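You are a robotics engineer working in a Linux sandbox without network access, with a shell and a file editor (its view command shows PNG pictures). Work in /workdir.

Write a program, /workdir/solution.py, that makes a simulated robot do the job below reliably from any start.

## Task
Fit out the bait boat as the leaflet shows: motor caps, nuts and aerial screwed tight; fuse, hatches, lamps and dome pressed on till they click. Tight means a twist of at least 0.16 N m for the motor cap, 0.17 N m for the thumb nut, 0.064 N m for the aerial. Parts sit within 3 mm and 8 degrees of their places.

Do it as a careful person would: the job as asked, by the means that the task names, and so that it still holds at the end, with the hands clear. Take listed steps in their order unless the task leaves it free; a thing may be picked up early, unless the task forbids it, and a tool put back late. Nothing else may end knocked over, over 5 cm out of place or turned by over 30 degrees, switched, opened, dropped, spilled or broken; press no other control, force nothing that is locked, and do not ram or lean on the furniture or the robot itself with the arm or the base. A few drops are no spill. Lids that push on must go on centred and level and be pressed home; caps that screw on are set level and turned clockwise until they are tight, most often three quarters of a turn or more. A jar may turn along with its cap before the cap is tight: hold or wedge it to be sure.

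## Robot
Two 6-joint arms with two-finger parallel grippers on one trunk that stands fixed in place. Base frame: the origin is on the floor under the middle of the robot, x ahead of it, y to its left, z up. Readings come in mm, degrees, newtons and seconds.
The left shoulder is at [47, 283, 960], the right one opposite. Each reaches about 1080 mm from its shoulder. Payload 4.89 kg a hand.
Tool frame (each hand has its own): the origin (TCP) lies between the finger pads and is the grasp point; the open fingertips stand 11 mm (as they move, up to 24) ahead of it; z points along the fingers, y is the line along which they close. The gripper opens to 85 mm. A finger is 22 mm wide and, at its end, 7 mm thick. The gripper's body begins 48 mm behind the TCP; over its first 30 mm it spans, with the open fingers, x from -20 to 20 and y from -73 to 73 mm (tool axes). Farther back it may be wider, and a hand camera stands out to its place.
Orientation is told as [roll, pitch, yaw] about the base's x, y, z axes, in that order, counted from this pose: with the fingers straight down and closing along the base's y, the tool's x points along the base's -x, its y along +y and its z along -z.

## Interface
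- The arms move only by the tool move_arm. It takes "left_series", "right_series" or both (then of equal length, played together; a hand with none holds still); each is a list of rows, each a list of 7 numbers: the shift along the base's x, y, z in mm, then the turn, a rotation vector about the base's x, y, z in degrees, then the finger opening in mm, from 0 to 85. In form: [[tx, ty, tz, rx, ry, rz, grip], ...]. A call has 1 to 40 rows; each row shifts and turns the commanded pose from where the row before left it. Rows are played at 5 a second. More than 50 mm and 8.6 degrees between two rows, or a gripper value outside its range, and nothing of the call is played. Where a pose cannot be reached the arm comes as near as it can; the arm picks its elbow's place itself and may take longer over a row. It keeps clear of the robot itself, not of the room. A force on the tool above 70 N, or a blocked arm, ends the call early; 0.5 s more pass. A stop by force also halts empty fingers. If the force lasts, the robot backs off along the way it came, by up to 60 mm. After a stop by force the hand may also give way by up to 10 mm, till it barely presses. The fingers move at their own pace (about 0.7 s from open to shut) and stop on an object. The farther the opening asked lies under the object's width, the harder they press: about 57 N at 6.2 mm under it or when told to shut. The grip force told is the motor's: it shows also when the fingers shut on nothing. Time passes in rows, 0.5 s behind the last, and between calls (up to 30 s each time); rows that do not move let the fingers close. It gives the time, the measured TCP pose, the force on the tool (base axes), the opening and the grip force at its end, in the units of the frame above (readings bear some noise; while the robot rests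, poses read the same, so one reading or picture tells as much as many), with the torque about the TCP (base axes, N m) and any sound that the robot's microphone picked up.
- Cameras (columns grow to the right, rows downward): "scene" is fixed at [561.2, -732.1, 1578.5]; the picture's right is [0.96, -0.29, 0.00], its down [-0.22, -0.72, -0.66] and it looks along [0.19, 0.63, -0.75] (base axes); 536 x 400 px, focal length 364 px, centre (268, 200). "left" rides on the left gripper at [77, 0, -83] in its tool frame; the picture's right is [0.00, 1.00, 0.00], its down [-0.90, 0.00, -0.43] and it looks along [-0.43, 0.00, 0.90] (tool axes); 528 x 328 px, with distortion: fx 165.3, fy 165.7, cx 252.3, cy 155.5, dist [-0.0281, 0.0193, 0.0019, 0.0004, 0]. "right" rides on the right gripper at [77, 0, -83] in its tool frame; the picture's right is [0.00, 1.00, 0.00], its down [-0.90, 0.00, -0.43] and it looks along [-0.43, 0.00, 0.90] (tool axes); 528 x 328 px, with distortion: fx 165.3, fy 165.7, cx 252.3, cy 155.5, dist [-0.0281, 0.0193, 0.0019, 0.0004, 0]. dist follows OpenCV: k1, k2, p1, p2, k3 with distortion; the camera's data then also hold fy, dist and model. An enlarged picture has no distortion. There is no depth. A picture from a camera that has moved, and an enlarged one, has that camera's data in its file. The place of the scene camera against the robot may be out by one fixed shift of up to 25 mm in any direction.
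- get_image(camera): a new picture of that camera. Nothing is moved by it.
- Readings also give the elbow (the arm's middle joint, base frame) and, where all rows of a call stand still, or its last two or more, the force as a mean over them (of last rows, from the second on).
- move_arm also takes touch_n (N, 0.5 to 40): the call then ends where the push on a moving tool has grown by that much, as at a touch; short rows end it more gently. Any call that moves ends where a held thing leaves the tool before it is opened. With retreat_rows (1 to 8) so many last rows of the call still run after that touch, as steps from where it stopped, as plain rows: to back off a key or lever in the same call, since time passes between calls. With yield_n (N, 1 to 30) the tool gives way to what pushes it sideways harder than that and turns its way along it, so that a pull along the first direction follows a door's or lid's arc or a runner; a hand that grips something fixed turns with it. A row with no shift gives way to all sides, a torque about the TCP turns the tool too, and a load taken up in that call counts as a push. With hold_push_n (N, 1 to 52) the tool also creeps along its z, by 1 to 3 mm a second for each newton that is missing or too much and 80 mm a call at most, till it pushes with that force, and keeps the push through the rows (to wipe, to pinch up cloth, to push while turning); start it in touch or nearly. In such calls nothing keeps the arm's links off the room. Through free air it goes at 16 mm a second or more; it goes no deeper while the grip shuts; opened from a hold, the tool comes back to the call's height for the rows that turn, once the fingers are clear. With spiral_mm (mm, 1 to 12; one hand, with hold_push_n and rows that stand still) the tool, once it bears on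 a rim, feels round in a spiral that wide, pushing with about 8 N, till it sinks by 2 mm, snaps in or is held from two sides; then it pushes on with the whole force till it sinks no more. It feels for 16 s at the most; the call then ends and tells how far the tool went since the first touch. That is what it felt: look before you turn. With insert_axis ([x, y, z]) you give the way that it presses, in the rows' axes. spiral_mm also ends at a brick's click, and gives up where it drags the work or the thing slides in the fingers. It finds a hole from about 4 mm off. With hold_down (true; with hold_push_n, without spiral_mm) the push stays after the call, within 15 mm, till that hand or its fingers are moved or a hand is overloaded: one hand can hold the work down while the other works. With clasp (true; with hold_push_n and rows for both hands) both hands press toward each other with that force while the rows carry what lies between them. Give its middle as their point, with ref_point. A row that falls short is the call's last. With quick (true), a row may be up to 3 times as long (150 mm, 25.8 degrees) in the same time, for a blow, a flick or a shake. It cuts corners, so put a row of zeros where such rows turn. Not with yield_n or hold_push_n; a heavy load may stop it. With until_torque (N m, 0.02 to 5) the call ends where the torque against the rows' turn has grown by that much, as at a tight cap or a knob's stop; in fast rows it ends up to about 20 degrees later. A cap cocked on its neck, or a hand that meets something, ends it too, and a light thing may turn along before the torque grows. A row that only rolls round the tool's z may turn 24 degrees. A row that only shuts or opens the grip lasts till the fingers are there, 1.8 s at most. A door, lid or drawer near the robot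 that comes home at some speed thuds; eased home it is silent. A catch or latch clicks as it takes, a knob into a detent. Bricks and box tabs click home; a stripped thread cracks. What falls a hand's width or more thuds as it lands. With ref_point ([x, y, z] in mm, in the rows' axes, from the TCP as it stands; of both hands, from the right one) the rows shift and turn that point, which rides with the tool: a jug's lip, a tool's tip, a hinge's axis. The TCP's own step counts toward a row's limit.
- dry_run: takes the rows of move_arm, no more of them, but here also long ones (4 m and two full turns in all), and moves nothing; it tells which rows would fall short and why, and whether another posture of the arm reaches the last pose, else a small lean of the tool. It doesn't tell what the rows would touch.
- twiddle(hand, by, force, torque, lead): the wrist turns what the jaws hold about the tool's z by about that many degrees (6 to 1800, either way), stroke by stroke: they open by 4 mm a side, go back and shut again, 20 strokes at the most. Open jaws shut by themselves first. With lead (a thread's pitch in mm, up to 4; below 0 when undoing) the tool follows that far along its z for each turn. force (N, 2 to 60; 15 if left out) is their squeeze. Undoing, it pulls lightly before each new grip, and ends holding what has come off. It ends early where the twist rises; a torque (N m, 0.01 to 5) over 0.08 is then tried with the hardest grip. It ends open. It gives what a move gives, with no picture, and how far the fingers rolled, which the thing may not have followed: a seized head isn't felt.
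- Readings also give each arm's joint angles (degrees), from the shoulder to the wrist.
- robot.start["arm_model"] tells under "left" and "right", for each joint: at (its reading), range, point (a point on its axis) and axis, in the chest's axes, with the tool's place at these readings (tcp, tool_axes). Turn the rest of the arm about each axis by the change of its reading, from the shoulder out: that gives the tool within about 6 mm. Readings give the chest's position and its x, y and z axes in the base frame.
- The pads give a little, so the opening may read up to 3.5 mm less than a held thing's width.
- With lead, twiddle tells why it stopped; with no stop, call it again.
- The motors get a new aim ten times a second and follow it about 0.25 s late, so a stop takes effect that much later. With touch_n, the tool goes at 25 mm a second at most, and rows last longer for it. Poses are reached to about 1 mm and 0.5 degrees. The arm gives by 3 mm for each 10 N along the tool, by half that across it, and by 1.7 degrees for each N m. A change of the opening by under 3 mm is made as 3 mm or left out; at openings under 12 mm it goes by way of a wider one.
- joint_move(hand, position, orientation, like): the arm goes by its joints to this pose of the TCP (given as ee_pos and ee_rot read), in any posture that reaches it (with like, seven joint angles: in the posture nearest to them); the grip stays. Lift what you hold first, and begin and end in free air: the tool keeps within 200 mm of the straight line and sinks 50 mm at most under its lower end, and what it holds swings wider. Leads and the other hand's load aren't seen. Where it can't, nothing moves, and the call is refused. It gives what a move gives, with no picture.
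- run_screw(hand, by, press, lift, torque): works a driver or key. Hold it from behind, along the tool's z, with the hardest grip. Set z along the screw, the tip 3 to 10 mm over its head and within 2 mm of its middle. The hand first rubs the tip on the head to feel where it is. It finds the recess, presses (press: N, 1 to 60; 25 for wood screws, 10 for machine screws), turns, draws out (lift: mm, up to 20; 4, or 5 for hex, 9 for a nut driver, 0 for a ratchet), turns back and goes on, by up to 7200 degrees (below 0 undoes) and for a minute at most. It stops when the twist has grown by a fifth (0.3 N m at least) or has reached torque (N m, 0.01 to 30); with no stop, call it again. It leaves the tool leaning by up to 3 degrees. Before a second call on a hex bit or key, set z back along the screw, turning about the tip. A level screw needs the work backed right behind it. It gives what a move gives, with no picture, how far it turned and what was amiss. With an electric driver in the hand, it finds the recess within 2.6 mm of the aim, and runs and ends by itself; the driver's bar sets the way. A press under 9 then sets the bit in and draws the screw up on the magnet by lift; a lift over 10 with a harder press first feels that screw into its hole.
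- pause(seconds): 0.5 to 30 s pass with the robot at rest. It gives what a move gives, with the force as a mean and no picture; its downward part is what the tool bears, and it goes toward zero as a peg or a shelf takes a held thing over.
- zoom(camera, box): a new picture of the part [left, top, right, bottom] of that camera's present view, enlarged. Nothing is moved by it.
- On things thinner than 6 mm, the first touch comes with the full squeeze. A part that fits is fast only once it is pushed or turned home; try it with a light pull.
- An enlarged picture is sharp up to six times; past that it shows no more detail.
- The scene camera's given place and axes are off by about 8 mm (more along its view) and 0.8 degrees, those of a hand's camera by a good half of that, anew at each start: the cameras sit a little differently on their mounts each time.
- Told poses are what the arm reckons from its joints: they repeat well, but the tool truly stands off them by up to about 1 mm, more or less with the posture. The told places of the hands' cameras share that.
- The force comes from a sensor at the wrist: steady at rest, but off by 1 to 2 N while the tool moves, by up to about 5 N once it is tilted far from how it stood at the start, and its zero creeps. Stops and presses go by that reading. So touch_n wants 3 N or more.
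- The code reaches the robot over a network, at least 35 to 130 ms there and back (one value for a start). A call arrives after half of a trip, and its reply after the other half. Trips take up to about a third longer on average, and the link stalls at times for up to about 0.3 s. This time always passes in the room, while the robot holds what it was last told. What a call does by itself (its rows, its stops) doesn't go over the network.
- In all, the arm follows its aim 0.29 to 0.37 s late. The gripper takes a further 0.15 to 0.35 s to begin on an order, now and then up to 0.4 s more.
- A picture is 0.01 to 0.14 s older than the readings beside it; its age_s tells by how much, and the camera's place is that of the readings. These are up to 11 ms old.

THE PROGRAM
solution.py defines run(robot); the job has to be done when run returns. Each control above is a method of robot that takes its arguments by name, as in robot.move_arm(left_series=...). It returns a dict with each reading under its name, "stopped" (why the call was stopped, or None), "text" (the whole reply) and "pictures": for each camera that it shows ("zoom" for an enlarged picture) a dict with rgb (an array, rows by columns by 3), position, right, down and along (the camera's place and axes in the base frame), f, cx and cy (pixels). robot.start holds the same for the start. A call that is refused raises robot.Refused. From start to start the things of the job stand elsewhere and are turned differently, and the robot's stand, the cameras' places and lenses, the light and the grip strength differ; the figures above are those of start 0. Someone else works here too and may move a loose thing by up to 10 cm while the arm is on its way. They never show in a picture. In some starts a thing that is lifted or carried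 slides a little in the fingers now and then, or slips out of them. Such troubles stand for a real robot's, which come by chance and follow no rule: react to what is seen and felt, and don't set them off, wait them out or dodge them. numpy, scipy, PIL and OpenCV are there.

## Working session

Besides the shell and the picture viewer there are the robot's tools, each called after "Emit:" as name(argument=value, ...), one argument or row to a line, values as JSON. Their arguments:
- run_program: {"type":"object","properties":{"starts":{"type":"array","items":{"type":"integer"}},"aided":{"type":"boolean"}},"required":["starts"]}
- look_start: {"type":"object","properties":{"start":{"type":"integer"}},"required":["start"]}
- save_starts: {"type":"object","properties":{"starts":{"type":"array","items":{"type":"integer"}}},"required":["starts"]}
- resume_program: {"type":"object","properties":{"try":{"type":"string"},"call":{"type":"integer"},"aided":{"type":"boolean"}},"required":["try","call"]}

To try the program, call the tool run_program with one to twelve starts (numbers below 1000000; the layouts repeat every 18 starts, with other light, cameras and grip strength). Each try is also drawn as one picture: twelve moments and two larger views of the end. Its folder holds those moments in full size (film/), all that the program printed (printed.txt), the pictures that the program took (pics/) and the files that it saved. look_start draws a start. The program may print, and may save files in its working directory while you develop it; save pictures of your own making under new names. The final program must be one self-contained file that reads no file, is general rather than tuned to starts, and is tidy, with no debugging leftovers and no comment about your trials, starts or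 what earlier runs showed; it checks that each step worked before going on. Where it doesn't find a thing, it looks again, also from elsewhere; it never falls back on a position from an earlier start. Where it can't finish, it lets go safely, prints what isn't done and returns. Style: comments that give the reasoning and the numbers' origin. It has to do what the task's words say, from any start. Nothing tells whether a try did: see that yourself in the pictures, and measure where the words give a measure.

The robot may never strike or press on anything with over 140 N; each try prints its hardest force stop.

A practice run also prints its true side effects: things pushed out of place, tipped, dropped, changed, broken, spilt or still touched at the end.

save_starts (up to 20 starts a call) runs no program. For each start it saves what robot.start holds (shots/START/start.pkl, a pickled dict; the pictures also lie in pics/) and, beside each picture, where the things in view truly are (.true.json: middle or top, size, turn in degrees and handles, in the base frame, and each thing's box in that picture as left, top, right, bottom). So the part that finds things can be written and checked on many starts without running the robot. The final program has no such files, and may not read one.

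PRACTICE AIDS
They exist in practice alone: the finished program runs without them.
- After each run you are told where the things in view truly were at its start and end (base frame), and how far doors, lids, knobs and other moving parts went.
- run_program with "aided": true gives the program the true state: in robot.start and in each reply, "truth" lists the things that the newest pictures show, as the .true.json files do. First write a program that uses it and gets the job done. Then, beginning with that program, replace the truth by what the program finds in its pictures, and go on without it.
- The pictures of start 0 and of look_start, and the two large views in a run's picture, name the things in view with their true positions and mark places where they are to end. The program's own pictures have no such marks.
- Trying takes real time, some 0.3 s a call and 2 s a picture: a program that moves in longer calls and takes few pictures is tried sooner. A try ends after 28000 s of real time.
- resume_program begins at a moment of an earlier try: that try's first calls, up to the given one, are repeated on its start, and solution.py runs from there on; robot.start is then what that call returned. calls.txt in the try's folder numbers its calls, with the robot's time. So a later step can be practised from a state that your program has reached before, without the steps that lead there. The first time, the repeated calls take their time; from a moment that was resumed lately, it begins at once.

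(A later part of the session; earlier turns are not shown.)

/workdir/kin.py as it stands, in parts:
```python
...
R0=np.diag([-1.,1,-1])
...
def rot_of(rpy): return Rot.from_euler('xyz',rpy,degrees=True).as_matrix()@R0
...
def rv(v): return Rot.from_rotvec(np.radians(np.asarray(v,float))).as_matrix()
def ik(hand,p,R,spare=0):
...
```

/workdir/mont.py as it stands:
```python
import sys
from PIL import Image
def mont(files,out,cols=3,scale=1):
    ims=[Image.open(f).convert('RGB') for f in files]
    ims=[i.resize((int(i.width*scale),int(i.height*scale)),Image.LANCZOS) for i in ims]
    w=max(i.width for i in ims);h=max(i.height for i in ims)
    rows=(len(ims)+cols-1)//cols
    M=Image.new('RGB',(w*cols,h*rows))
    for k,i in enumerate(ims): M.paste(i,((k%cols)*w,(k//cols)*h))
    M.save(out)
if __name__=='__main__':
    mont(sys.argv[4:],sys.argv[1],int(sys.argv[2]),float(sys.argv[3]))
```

View /workdir/v/a.png

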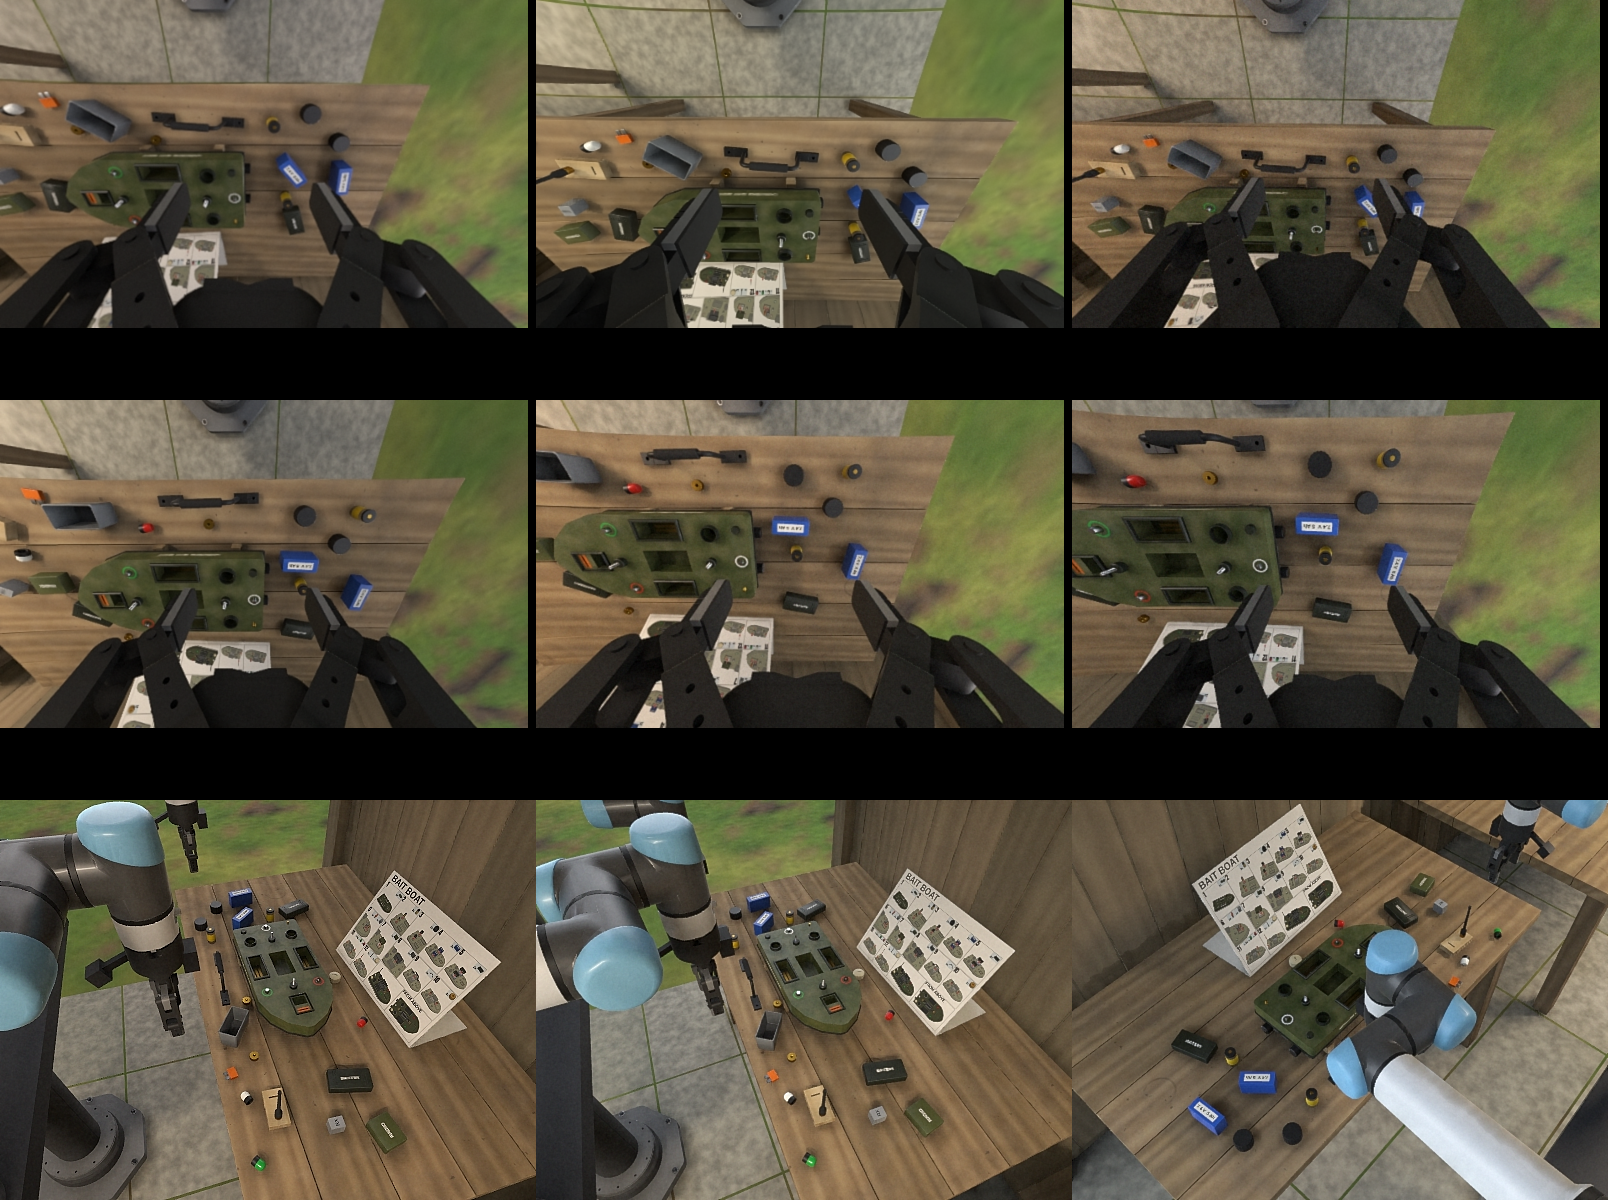

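```bash
cd /workdir; cat > ex.py <<'E'
import numpy as np, json, time, pickle, os, sys
from PIL import Image
from kin import *
CAM_P=np.array([77,0,-83.]); c,s_=np.cos(np.radians(25.5)),np.sin(np.radians(25.5))
CAM_R=np.array([[0,1,0],[-c,0,-s_],[-s_,0,c]]).T
class Ex:
    def __init__(s,robot):
        s.r=robot; s.last=robot.start; s.grip={h:min(85,robot.start[h+'_grip_width']) for h in('left','right')}
        for h in s.grip:
            if robot.start[h+'_grasp_force']>8: s.grip[h]=0
    def pose(s,h): return np.array(s.last[h+'_ee_pos']),rot_of(s.last[h+'_ee_rot'])
    def show(s,h,tag=''):
        L=s.last
        print(tag,h,L[h+'_ee_pos'],L[h+'_ee_rot'],'F',L[h+'_force'],'T',L[h+'_torque'],'w',L[h+'_grip_width'],L[h+'_grasp_force'],'|',L['stopped'],L['time'])
        for ln in L['text'].split('\n'):
            if not ln.startswith(('time','left','right','chest')): print('    >>',ln)
    def go(s,h,p,R=None,grip=None,step=48,tag='',**kw):
        p0,Rr=s.pose(h)
        if R is None: R=Rr
        if np.shape(R)==(3,): R=rot_of(R)
        if grip is not None: s.grip[h]=grip
        d=np.array(p)-p0; w=np.degrees(Rot.from_matrix(R@Rr.T).as_rotvec())
        n=int(max(1,np.ceil(np.linalg.norm(d)/step),np.ceil(np.linalg.norm(w)/8.5)))
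        rows=[[float(x) for x in [*(d/n),*(w/n),s.grip[h]]]]*n
        t=time.time()
        for k in range(0,n,40):
            s.last=s.r.move_arm(**{h+'_series':rows[k:k+40]},**kw)
        s.show(h,f'go {tag} {np.round(p,1)} {time.time()-t:.1f}s')
        return s.last
    def by(s,h,d,**kw): return s.go(h,s.pose(h)[0]+d,**kw)
    def zoom(s,cam,box,name):
        r=s.r.zoom(camera=cam,box=[int(b) for b in box])
        p=r['pictures']['zoom']
        Image.fromarray(p['rgb']).save(name+'.png')
        pickle.dump(dict(pic=p,hand=cam,pose=s.pose(cam) if cam!='scene' else None,truth=r.get('truth')),open(name+'.pkl','wb'))
        return p
    def shot(s,h,target,size,name):
        if h=='scene':
            P=s.r.start['pictures']['scene'] if not hasattr(s,'sc') else s.sc
            q=np.array([P['right'],P['down'],P['along']])@(np.array(target)-P['position'])
            u=P['cx']+P['f']*q[0]/q[2]; v=P['cy']+P['f']*q[1]/q[2]; w=max(45,P['f']*size/q[2]/2); hh=w*400/536
            return s.zoom(h,[max(0,u-w),max(0,v-hh),min(536,u+w),min(400,v+hh)],name)
        p,R=s.pose(h)
        q=CAM_R.T@(R.T@(np.array(target)-p)-CAM_P)
        u=252+165*q[0]/q[2]; v=155+165*q[1]/q[2]; w=max(44,165*size/q[2]/2); hh=w*328/528
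        return s.zoom(h,[max(0,u-w),max(0,v-hh),min(528,u+w),min(328,v+hh)],name)
    def view(s,h,target,dist,az,off,size,name,up=8):
        R=rv([0,0,az])@rv([0,25.5-off,0])@R0
        d=R@CAM_R@np.array([0,-np.sin(np.radians(up)),np.cos(np.radians(up))])
        p=np.array(target)-dist*d-R@CAM_P
        if ik(h,p,R) is None: print('unreachable',name); return
        s.go(h,p,R,tag=name)
        return s.shot(h,target,size,name)
E
python3 - <<'E'
import pickle,numpy as np
p=pickle.load(open('/workdir/runs/004_start1/full.pkl','rb'))['pic']
def bp(u,v,z):
    d=p['right']*(u-p['cx'])/p['f']+p['down']*(v-p['cy'])/p['f']+p['along']
    return np.round(p['position']+d*(z-p['position'][2])/d[2])
for n,u,v,z in [('white',129,230,751),('green',193,294,751),('dome',376,367,760),('aerialbase',90,172,770),('block',108,180,760),('red',316,187,751),('nut',403,183,750),('boat',364,283,830)]:
    print(n,bp(u/1.5,v/1.5,z))
E
cat > solution.py <<'E'
import sys; sys.path.insert(0,'/workdir')
from ex import *
def run(robot):
    e=Ex(robot)
    e.go('left',[500,400,1100])
    for n,t,sz in [('fuse',[497,-342,744],90),('hopper',[531,-231,768],180),('red',[565,-114,751],90),('white',[635,-455,751],90),('rx',[729,-510,756],90),('bow',[719,-410,753],140)]:
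        e.view('right',t,290,0,0,sz,n+'0')
        e.view('right',t,330,0,45,sz,n+'1')
    e.view('right',[535,-490,800],400,0,45,300,'aer1')
    e.shot('right',[535,-490,770],130,'aer2')
    e.shot('right',[535,-490,880],130,'aer3')
    e.view('right',[497,-342,744],330,70,45,90,'fuse2')
    e.shot('right',[565,-114,751],90,'red2')
    e.shot('right',[730,-170,830],150,'bay2')
    e.view('right',[730,-170,830],250,70,0,120,'bay0')
    e.view('right',[730,-170,830],250,0,30,120,'bay1')
    e.go('right',[500,-400,1100],[0,0,0])
    for n,t,sz in [('handle',[503,40,777],270),('nut',[559,35,745],90),('cap',[539,260,754],90),('motor',[531,382,767],120),('bat',[746,425,766],160)]:
        e.view('left',t,300,0,0,sz,n+'0')
        e.view('left',t,330,0,45,sz,n+'1')
    e.view('left',[904,288,752],300,0,30,160,'hatch1')
    e.view('left',[730,100,830],300,0,55,200,'stern1')
    e.shot('left',[730,-100,830],200,'bow2')
    e.shot('left',[720,0,800],500,'side')
    e.view('left',[730,100,830],300,-70,50,220,'stern2')
E
```

```text
white [ 645. -431.  751.]
green [ 753. -323.  751.]
dome [871. -14. 760.]
aerialbase [ 551. -473.  770.]
block [ 562. -455.  760.]
red [ 573. -114.  751.]
nut [566.  32. 750.]
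boat [718. -27. 830.]
```

Emit:
run_program(
  starts=[1],
)

```text
start 1: the program ran to its end; ended at 82 s after 66 calls; force stops 0; side effects: none; picture: runs/006_start1/film.png
truly, at the start (base frame, mm): drive motor middle [721.0, 270.0, 767.0], turned -104.0 degrees; battery pack middle [649.0, 253.0, 766.0], turned -93.0 degrees; drive motor middle [531.0, 382.0, 767.0], turned 22.0 degrees; battery pack middle [746.0, 425.0, 766.0], turned -7.0 degrees; receiver middle [729.0, -510.0, 756.0], turned 142.0 degrees; bait hopper middle [531.0, -231.0, 768.0], turned 90.0 degrees; carry handle middle [503.0, 40.0, 777.0], turned -89.0 degrees; motor cap middle [539.0, 260.0, 754.0], turned -109.0 degrees; battery hatch middle [904.0, 288.0, 752.0], turned -103.0 degrees; thumb nut middle [946.0, -285.0, 745.0], turned 78.0 degrees; motor cap middle [608.0, 355.0, 754.0], turned 16.0 degrees; battery hatch middle [830.0, -342.0, 752.0], turned -120.0 degrees; thumb nut middle [559.0, 35.0, 745.0], turned 65.0 degrees; fuse middle [497.0, -342.0, 744.0], turned -8.0 degrees; bow hatch middle [719.0, -410.0, 753.0], turned -90.0 degrees; red lamp middle [565.0, -114.0, 751.0], turned 99.0 degrees
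truly, at the end (base frame, mm): drive motor middle [721.0, 270.0, 767.0], turned -104.0 degrees; battery pack middle [649.0, 253.0, 766.0], turned -93.0 degrees; drive motor middle [531.0, 382.0, 767.0], turned 22.0 degrees; battery pack middle [746.0, 425.0, 766.0], turned -7.0 degrees; receiver middle [729.0, -510.0, 756.0], turned 142.0 degrees; bait hopper middle [531.0, -231.0, 768.0], turned 90.0 degrees; carry handle middle [503.0, 40.0, 777.0], turned -89.0 degrees; motor cap middle [539.0, 260.0, 754.0], turned -109.0 degrees; battery hatch middle [904.0, 288.0, 752.0], turned -103.0 degrees; thumb nut middle [946.0, -285.0, 745.0], turned 78.0 degrees; motor cap middle [608.0, 355.0, 754.0], turned 16.0 degrees; battery hatch middle [830.0, -342.0, 752.0], turned -120.0 degrees; thumb nut middle [559.0, 35.0, 745.0], turned 65.0 degrees; fuse middle [497.0, -342.0, 744.0], turned -8.0 degrees; bow hatch middle [719.0, -410.0, 753.0], turned -90.0 degrees; red lamp middle [565.0, -114.0, 751.0], turned 99.0 degrees
18, -0.22, 0.05] w 85.2 0.0 | None 34.9
go fuse2 [ 463.4 -434.4  955. ] 7.5s right [462.8, -435.8, 955.5] [0.2, -19.3, 69.8] F [-0.7, -1.6, -0.1] T [0.23, -0.09, 0.02] w 85.2 0.1 | None 39.1
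go bay0 [ 753.4 -105.6  969.5] 6.0s right [753.9, -105.0, 969.1] [-0.2, 25.5, 69.9] F [0.8, 1.2, -0.1] T [-0.17, 0.1, -0.03] w 85.2 0.1 | None 42.6
go bay1 [ 719.6 -170.   985.1] 5.5s right [719.4, -170.4, 986.0] [-0.2, -4.5, 0.3] F [-0.3, -0.3, -0.9] T [0.04, -0.05, 0.0] w 85.2 0.0 | None 45.5
go  [ 500 -400 1100] 5.3s right [500.1, -400.2, 1098.6] [0.3, -0.1, -0.1] F [-0.1, -0.3, -0.1] T [0.06, -0.01, 0.0] w 85.2 0.1 | None 48.3
go handle0 [578.5  40.  966. ] 5.2s left [578.6, 39.6, 965.6] [0.3, 25.3, 0.3] F [-0.2, -0.6, 0.7] T [0.1, -0.02, -0.01] w 85.2 0.0 | None 50.9
go handle1 [404.7  40.  988. ] 4.3s left [404.4, 40.9, 988.6] [-0.1, -19.2, 0.1] F [0.6, -0.3, -0.9] T [0.05, 0.04, 0.0] w 85.2 0.0 | None 53.1
go nut0 [634.5  35.  934. ] 4.3s left [635.0, 34.5, 932.9] [-0.2, 25.4, -0.3] F [-0.3, 0.0, 0.9] T [0.0, -0.08, 0.02] w 85.2 0.1 | None 55.4
go nut1 [460.7  35.  956. ] 4.2s left [460.4, 35.5, 957.7] [-0.2, -19.4, 0.1] F [0.7, -0.3, -0.8] T [0.05, 0.05, 0.01] w 85.2 0.0 | None 57.6
go cap0 [614.5 260.  943. ] 4.3s left [614.5, 259.5, 942.4] [-0.1, 25.4, -0.2] F [-0.2, 0.1, 1.1] T [0.01, -0.05, 0.01] w 85.2 0.0 | None 59.9
go cap1 [440.7 260.  965. ] 4.8s left [440.5, 259.8, 965.3] [0.0, -19.4, -0.1] F [0.9, 0.1, -0.8] T [-0.02, 0.06, -0.01] w 85.2 0.0 | None 62.3
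go motor0 [606.5 382.  956. ] 4.5s left [606.2, 382.5, 956.4] [0.2, 25.3, 0.1] F [-0.5, -0.3, 1.2] T [0.06, -0.12, 0.0] w 85.2 0.1 | None 64.6
go motor1 [432.7 382.  978. ] 4.3s left [433.4, 381.6, 978.4] [-0.1, -19.5, 0.2] F [0.9, -0.3, -1.0] T [0.04, 0.07, 0.01] w 85.2 0.1 | None 66.8
go bat0 [821.5 425.  955. ] 6.3s left [821.6, 424.0, 954.5] [0.0, 25.5, -0.1] F [-0.2, -0.4, 1.4] T [0.07, -0.08, -0.02] w 85.2 0.0 | None 69.7
go bat1 [647.7 425.  977. ] 4.6s left [647.2, 426.1, 977.5] [-0.3, -19.5, 0.0] F [1.0, 0.3, -0.7] T [-0.04, 0.08, -0.02] w 85.2 0.0 | None 72.0
go hatch1 [874.9 288.  953.5] 6.1s left [875.0, 288.0, 954.8] [0.2, -4.5, 0.1] F [0.5, -0.5, -0.5] T [0.05, 0.08, 0.0] w 85.2 0.1 | None 75.2
go stern1 [ 618.5  100.  1000.3] 6.5s left [619.0, 99.9, 998.8] [0.0, -29.4, 0.2] F [1.3, 0.3, -1.4] T [-0.04, 0.04, -0.02] w 85.2 0.0 | None 78.6
go stern2 [ 697.1  190.4 1009.3] 5.8s left [696.7, 191.0, 1009.8] [0.0, -24.6, -70.1] F [1.4, 0.8, -1.4] T [-0.15, 0.14, -0.12] w 85.2 0.0 | None 82.0
```

```bash
cd /workdir; R=runs/006_start1; python3 mont.py v/a.png 3 1 $R/{fuse0,fuse1,fuse2,red0,red1,red2,white0,white1,rx0,rx1,hopper0,hopper1,bow0,bow1,aer1}.png;  python3 mont.py v/b.png 3 1 $R/{aer2,aer3,bay0,bay1,bay2,handle0,handle1,nut0,nut1,cap0,cap1,motor0,motor1,bat0,bat1}.png; python3 mont.py v/c.png 2 1.5 $R/{hatch1,stern1,bow2,side,stern2}.png
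```

```text
(no output)
```

View /workdir/v/a.png

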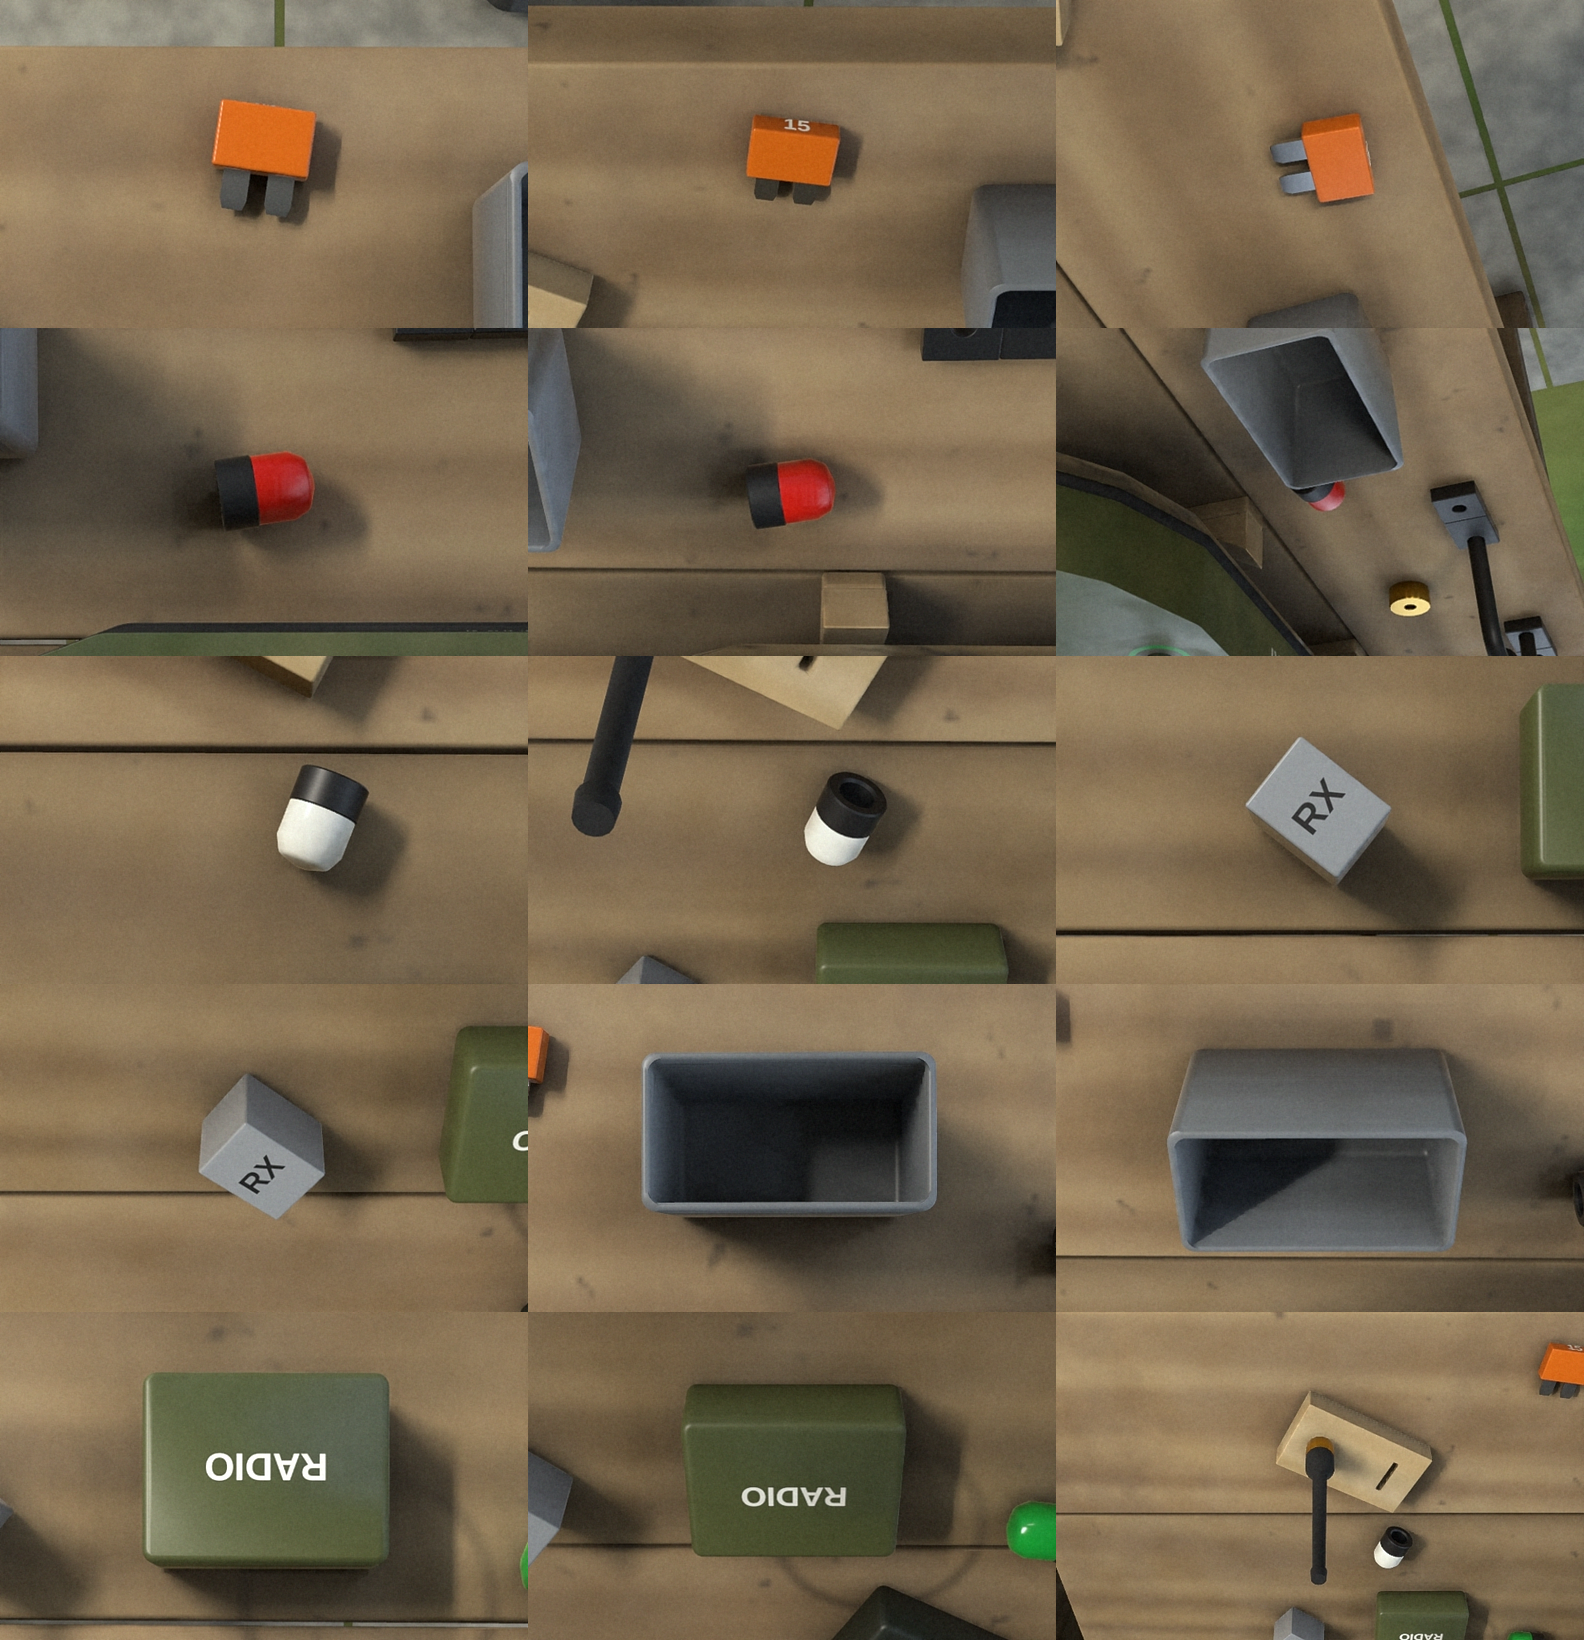

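View /workdir/v/b.png

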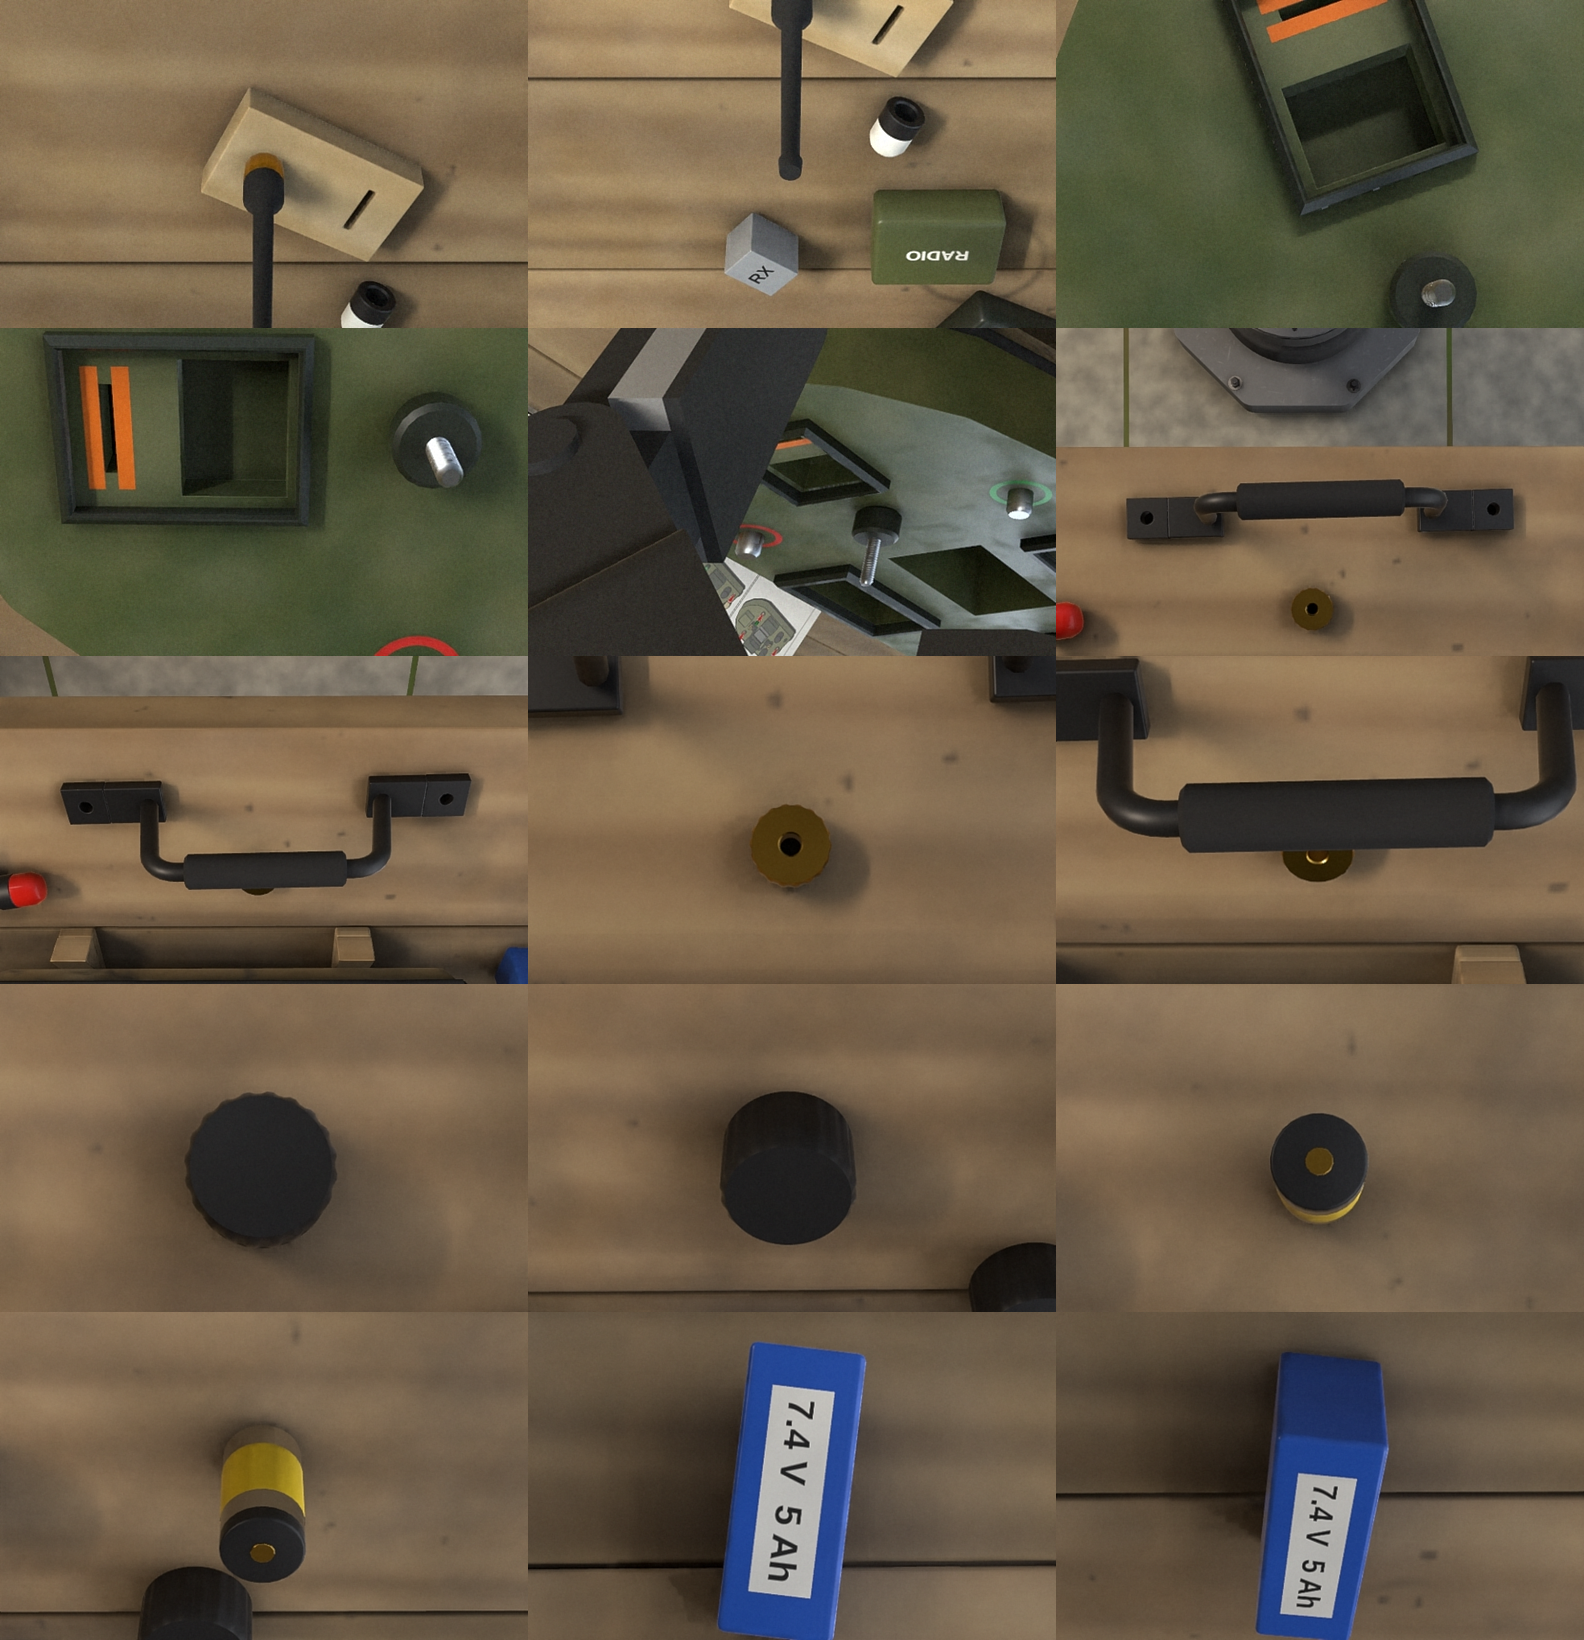

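View /workdir/v/c.png

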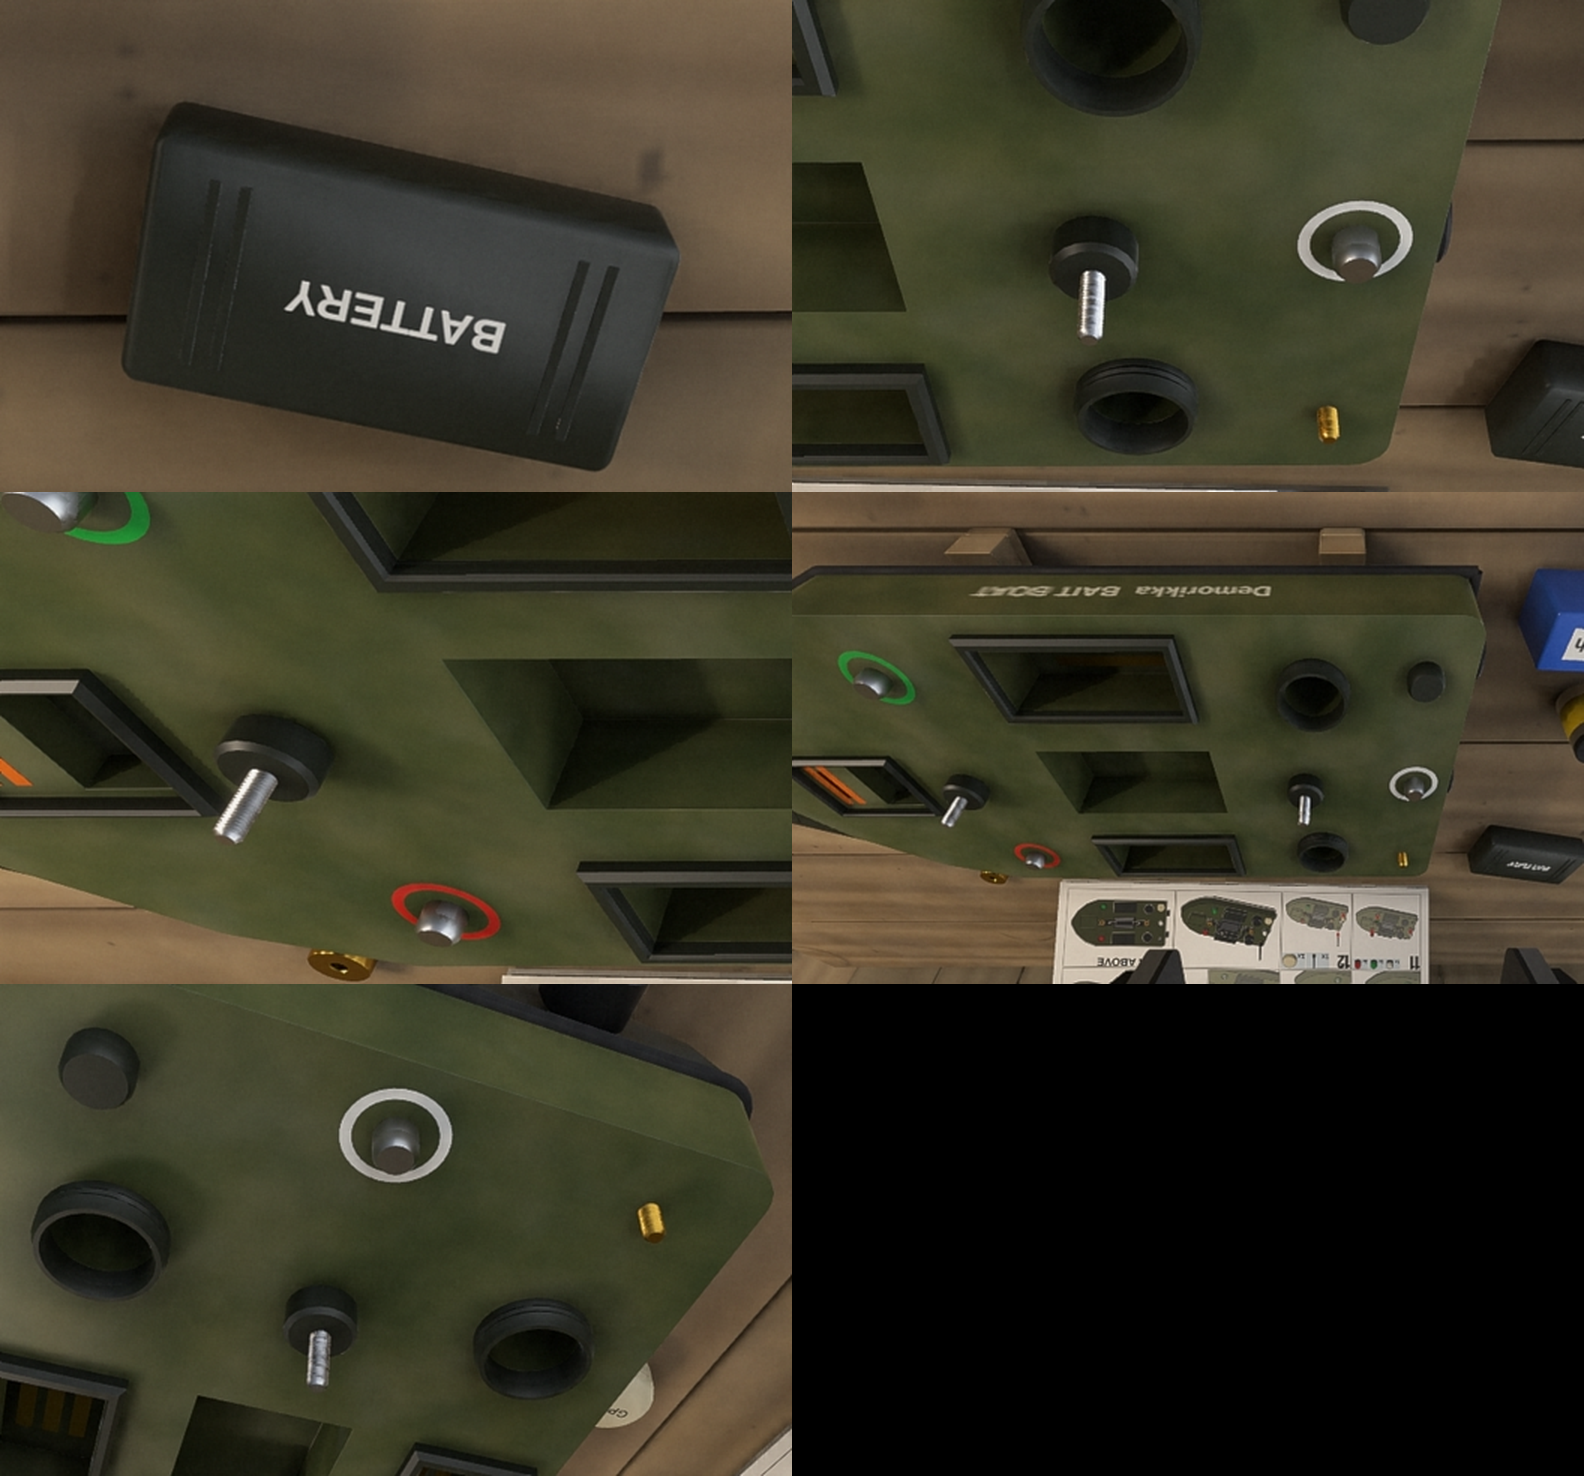

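```bash
cd /workdir; cat > solution.py <<'E'
import sys; sys.path.insert(0,'/workdir')
from ex import *
def run(robot):
    t0=time.time(); print('wall start',t0)
    e=Ex(robot)
    park={'left':[480,420,1100],'right':[480,-420,1100]}
    e.go('right',park['right'])
    for h,s in (('left',1),('right',-1)):
        B=[770,10,835]
        e.go(h,[690,s*330,1120],[0,10,0])
        e.zoom(h,[100,0,400,186],h+'_s0')
        e.zoom(h,[170,170,258,225],h+'_f0'); e.zoom(h,[296,170,384,225],h+'_f1')
        e.zoom(h,[150,140,370,277],h+'_f2')
        e.go(h,[780,s*330,1100],[0,-15,0])
        e.zoom(h,[100,0,400,186],h+'_s1')
        for k,(az,off,d) in enumerate([(-s*80,25,360),(-s*140,10,330),(0,35,380),(s*60,30,360),(0,12,330)]):
            e.view(h,B,d,az,off,560,f'{h}_c{k}',up=14)
        if h=='left':
            for k in range(3):
                e.last=robot.pause(seconds=0.5); e.show(h,'pause')
            for d in ([0,0,0],[0.5,0,0],[0.5,0,0],[0,1,0],[0,0,-2],[0,0,0],[0,0,-20],[0,0,0]):
                e.last=robot.move_arm(left_series=[[*d,0,0,0,85]]); e.show(h,str(d))
            for d in ([0,0,.3],[0,.3,0],[1,0,0]):
                e.last=robot.move_arm(left_series=[[0,0,0,*d,85]]); e.show(h,str(d))
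        e.go(h,park[h],[0,0,0],step=100,quick=True)
    print('wall end',time.time(),time.time()-t0)
E
```

```text
(no output)
```

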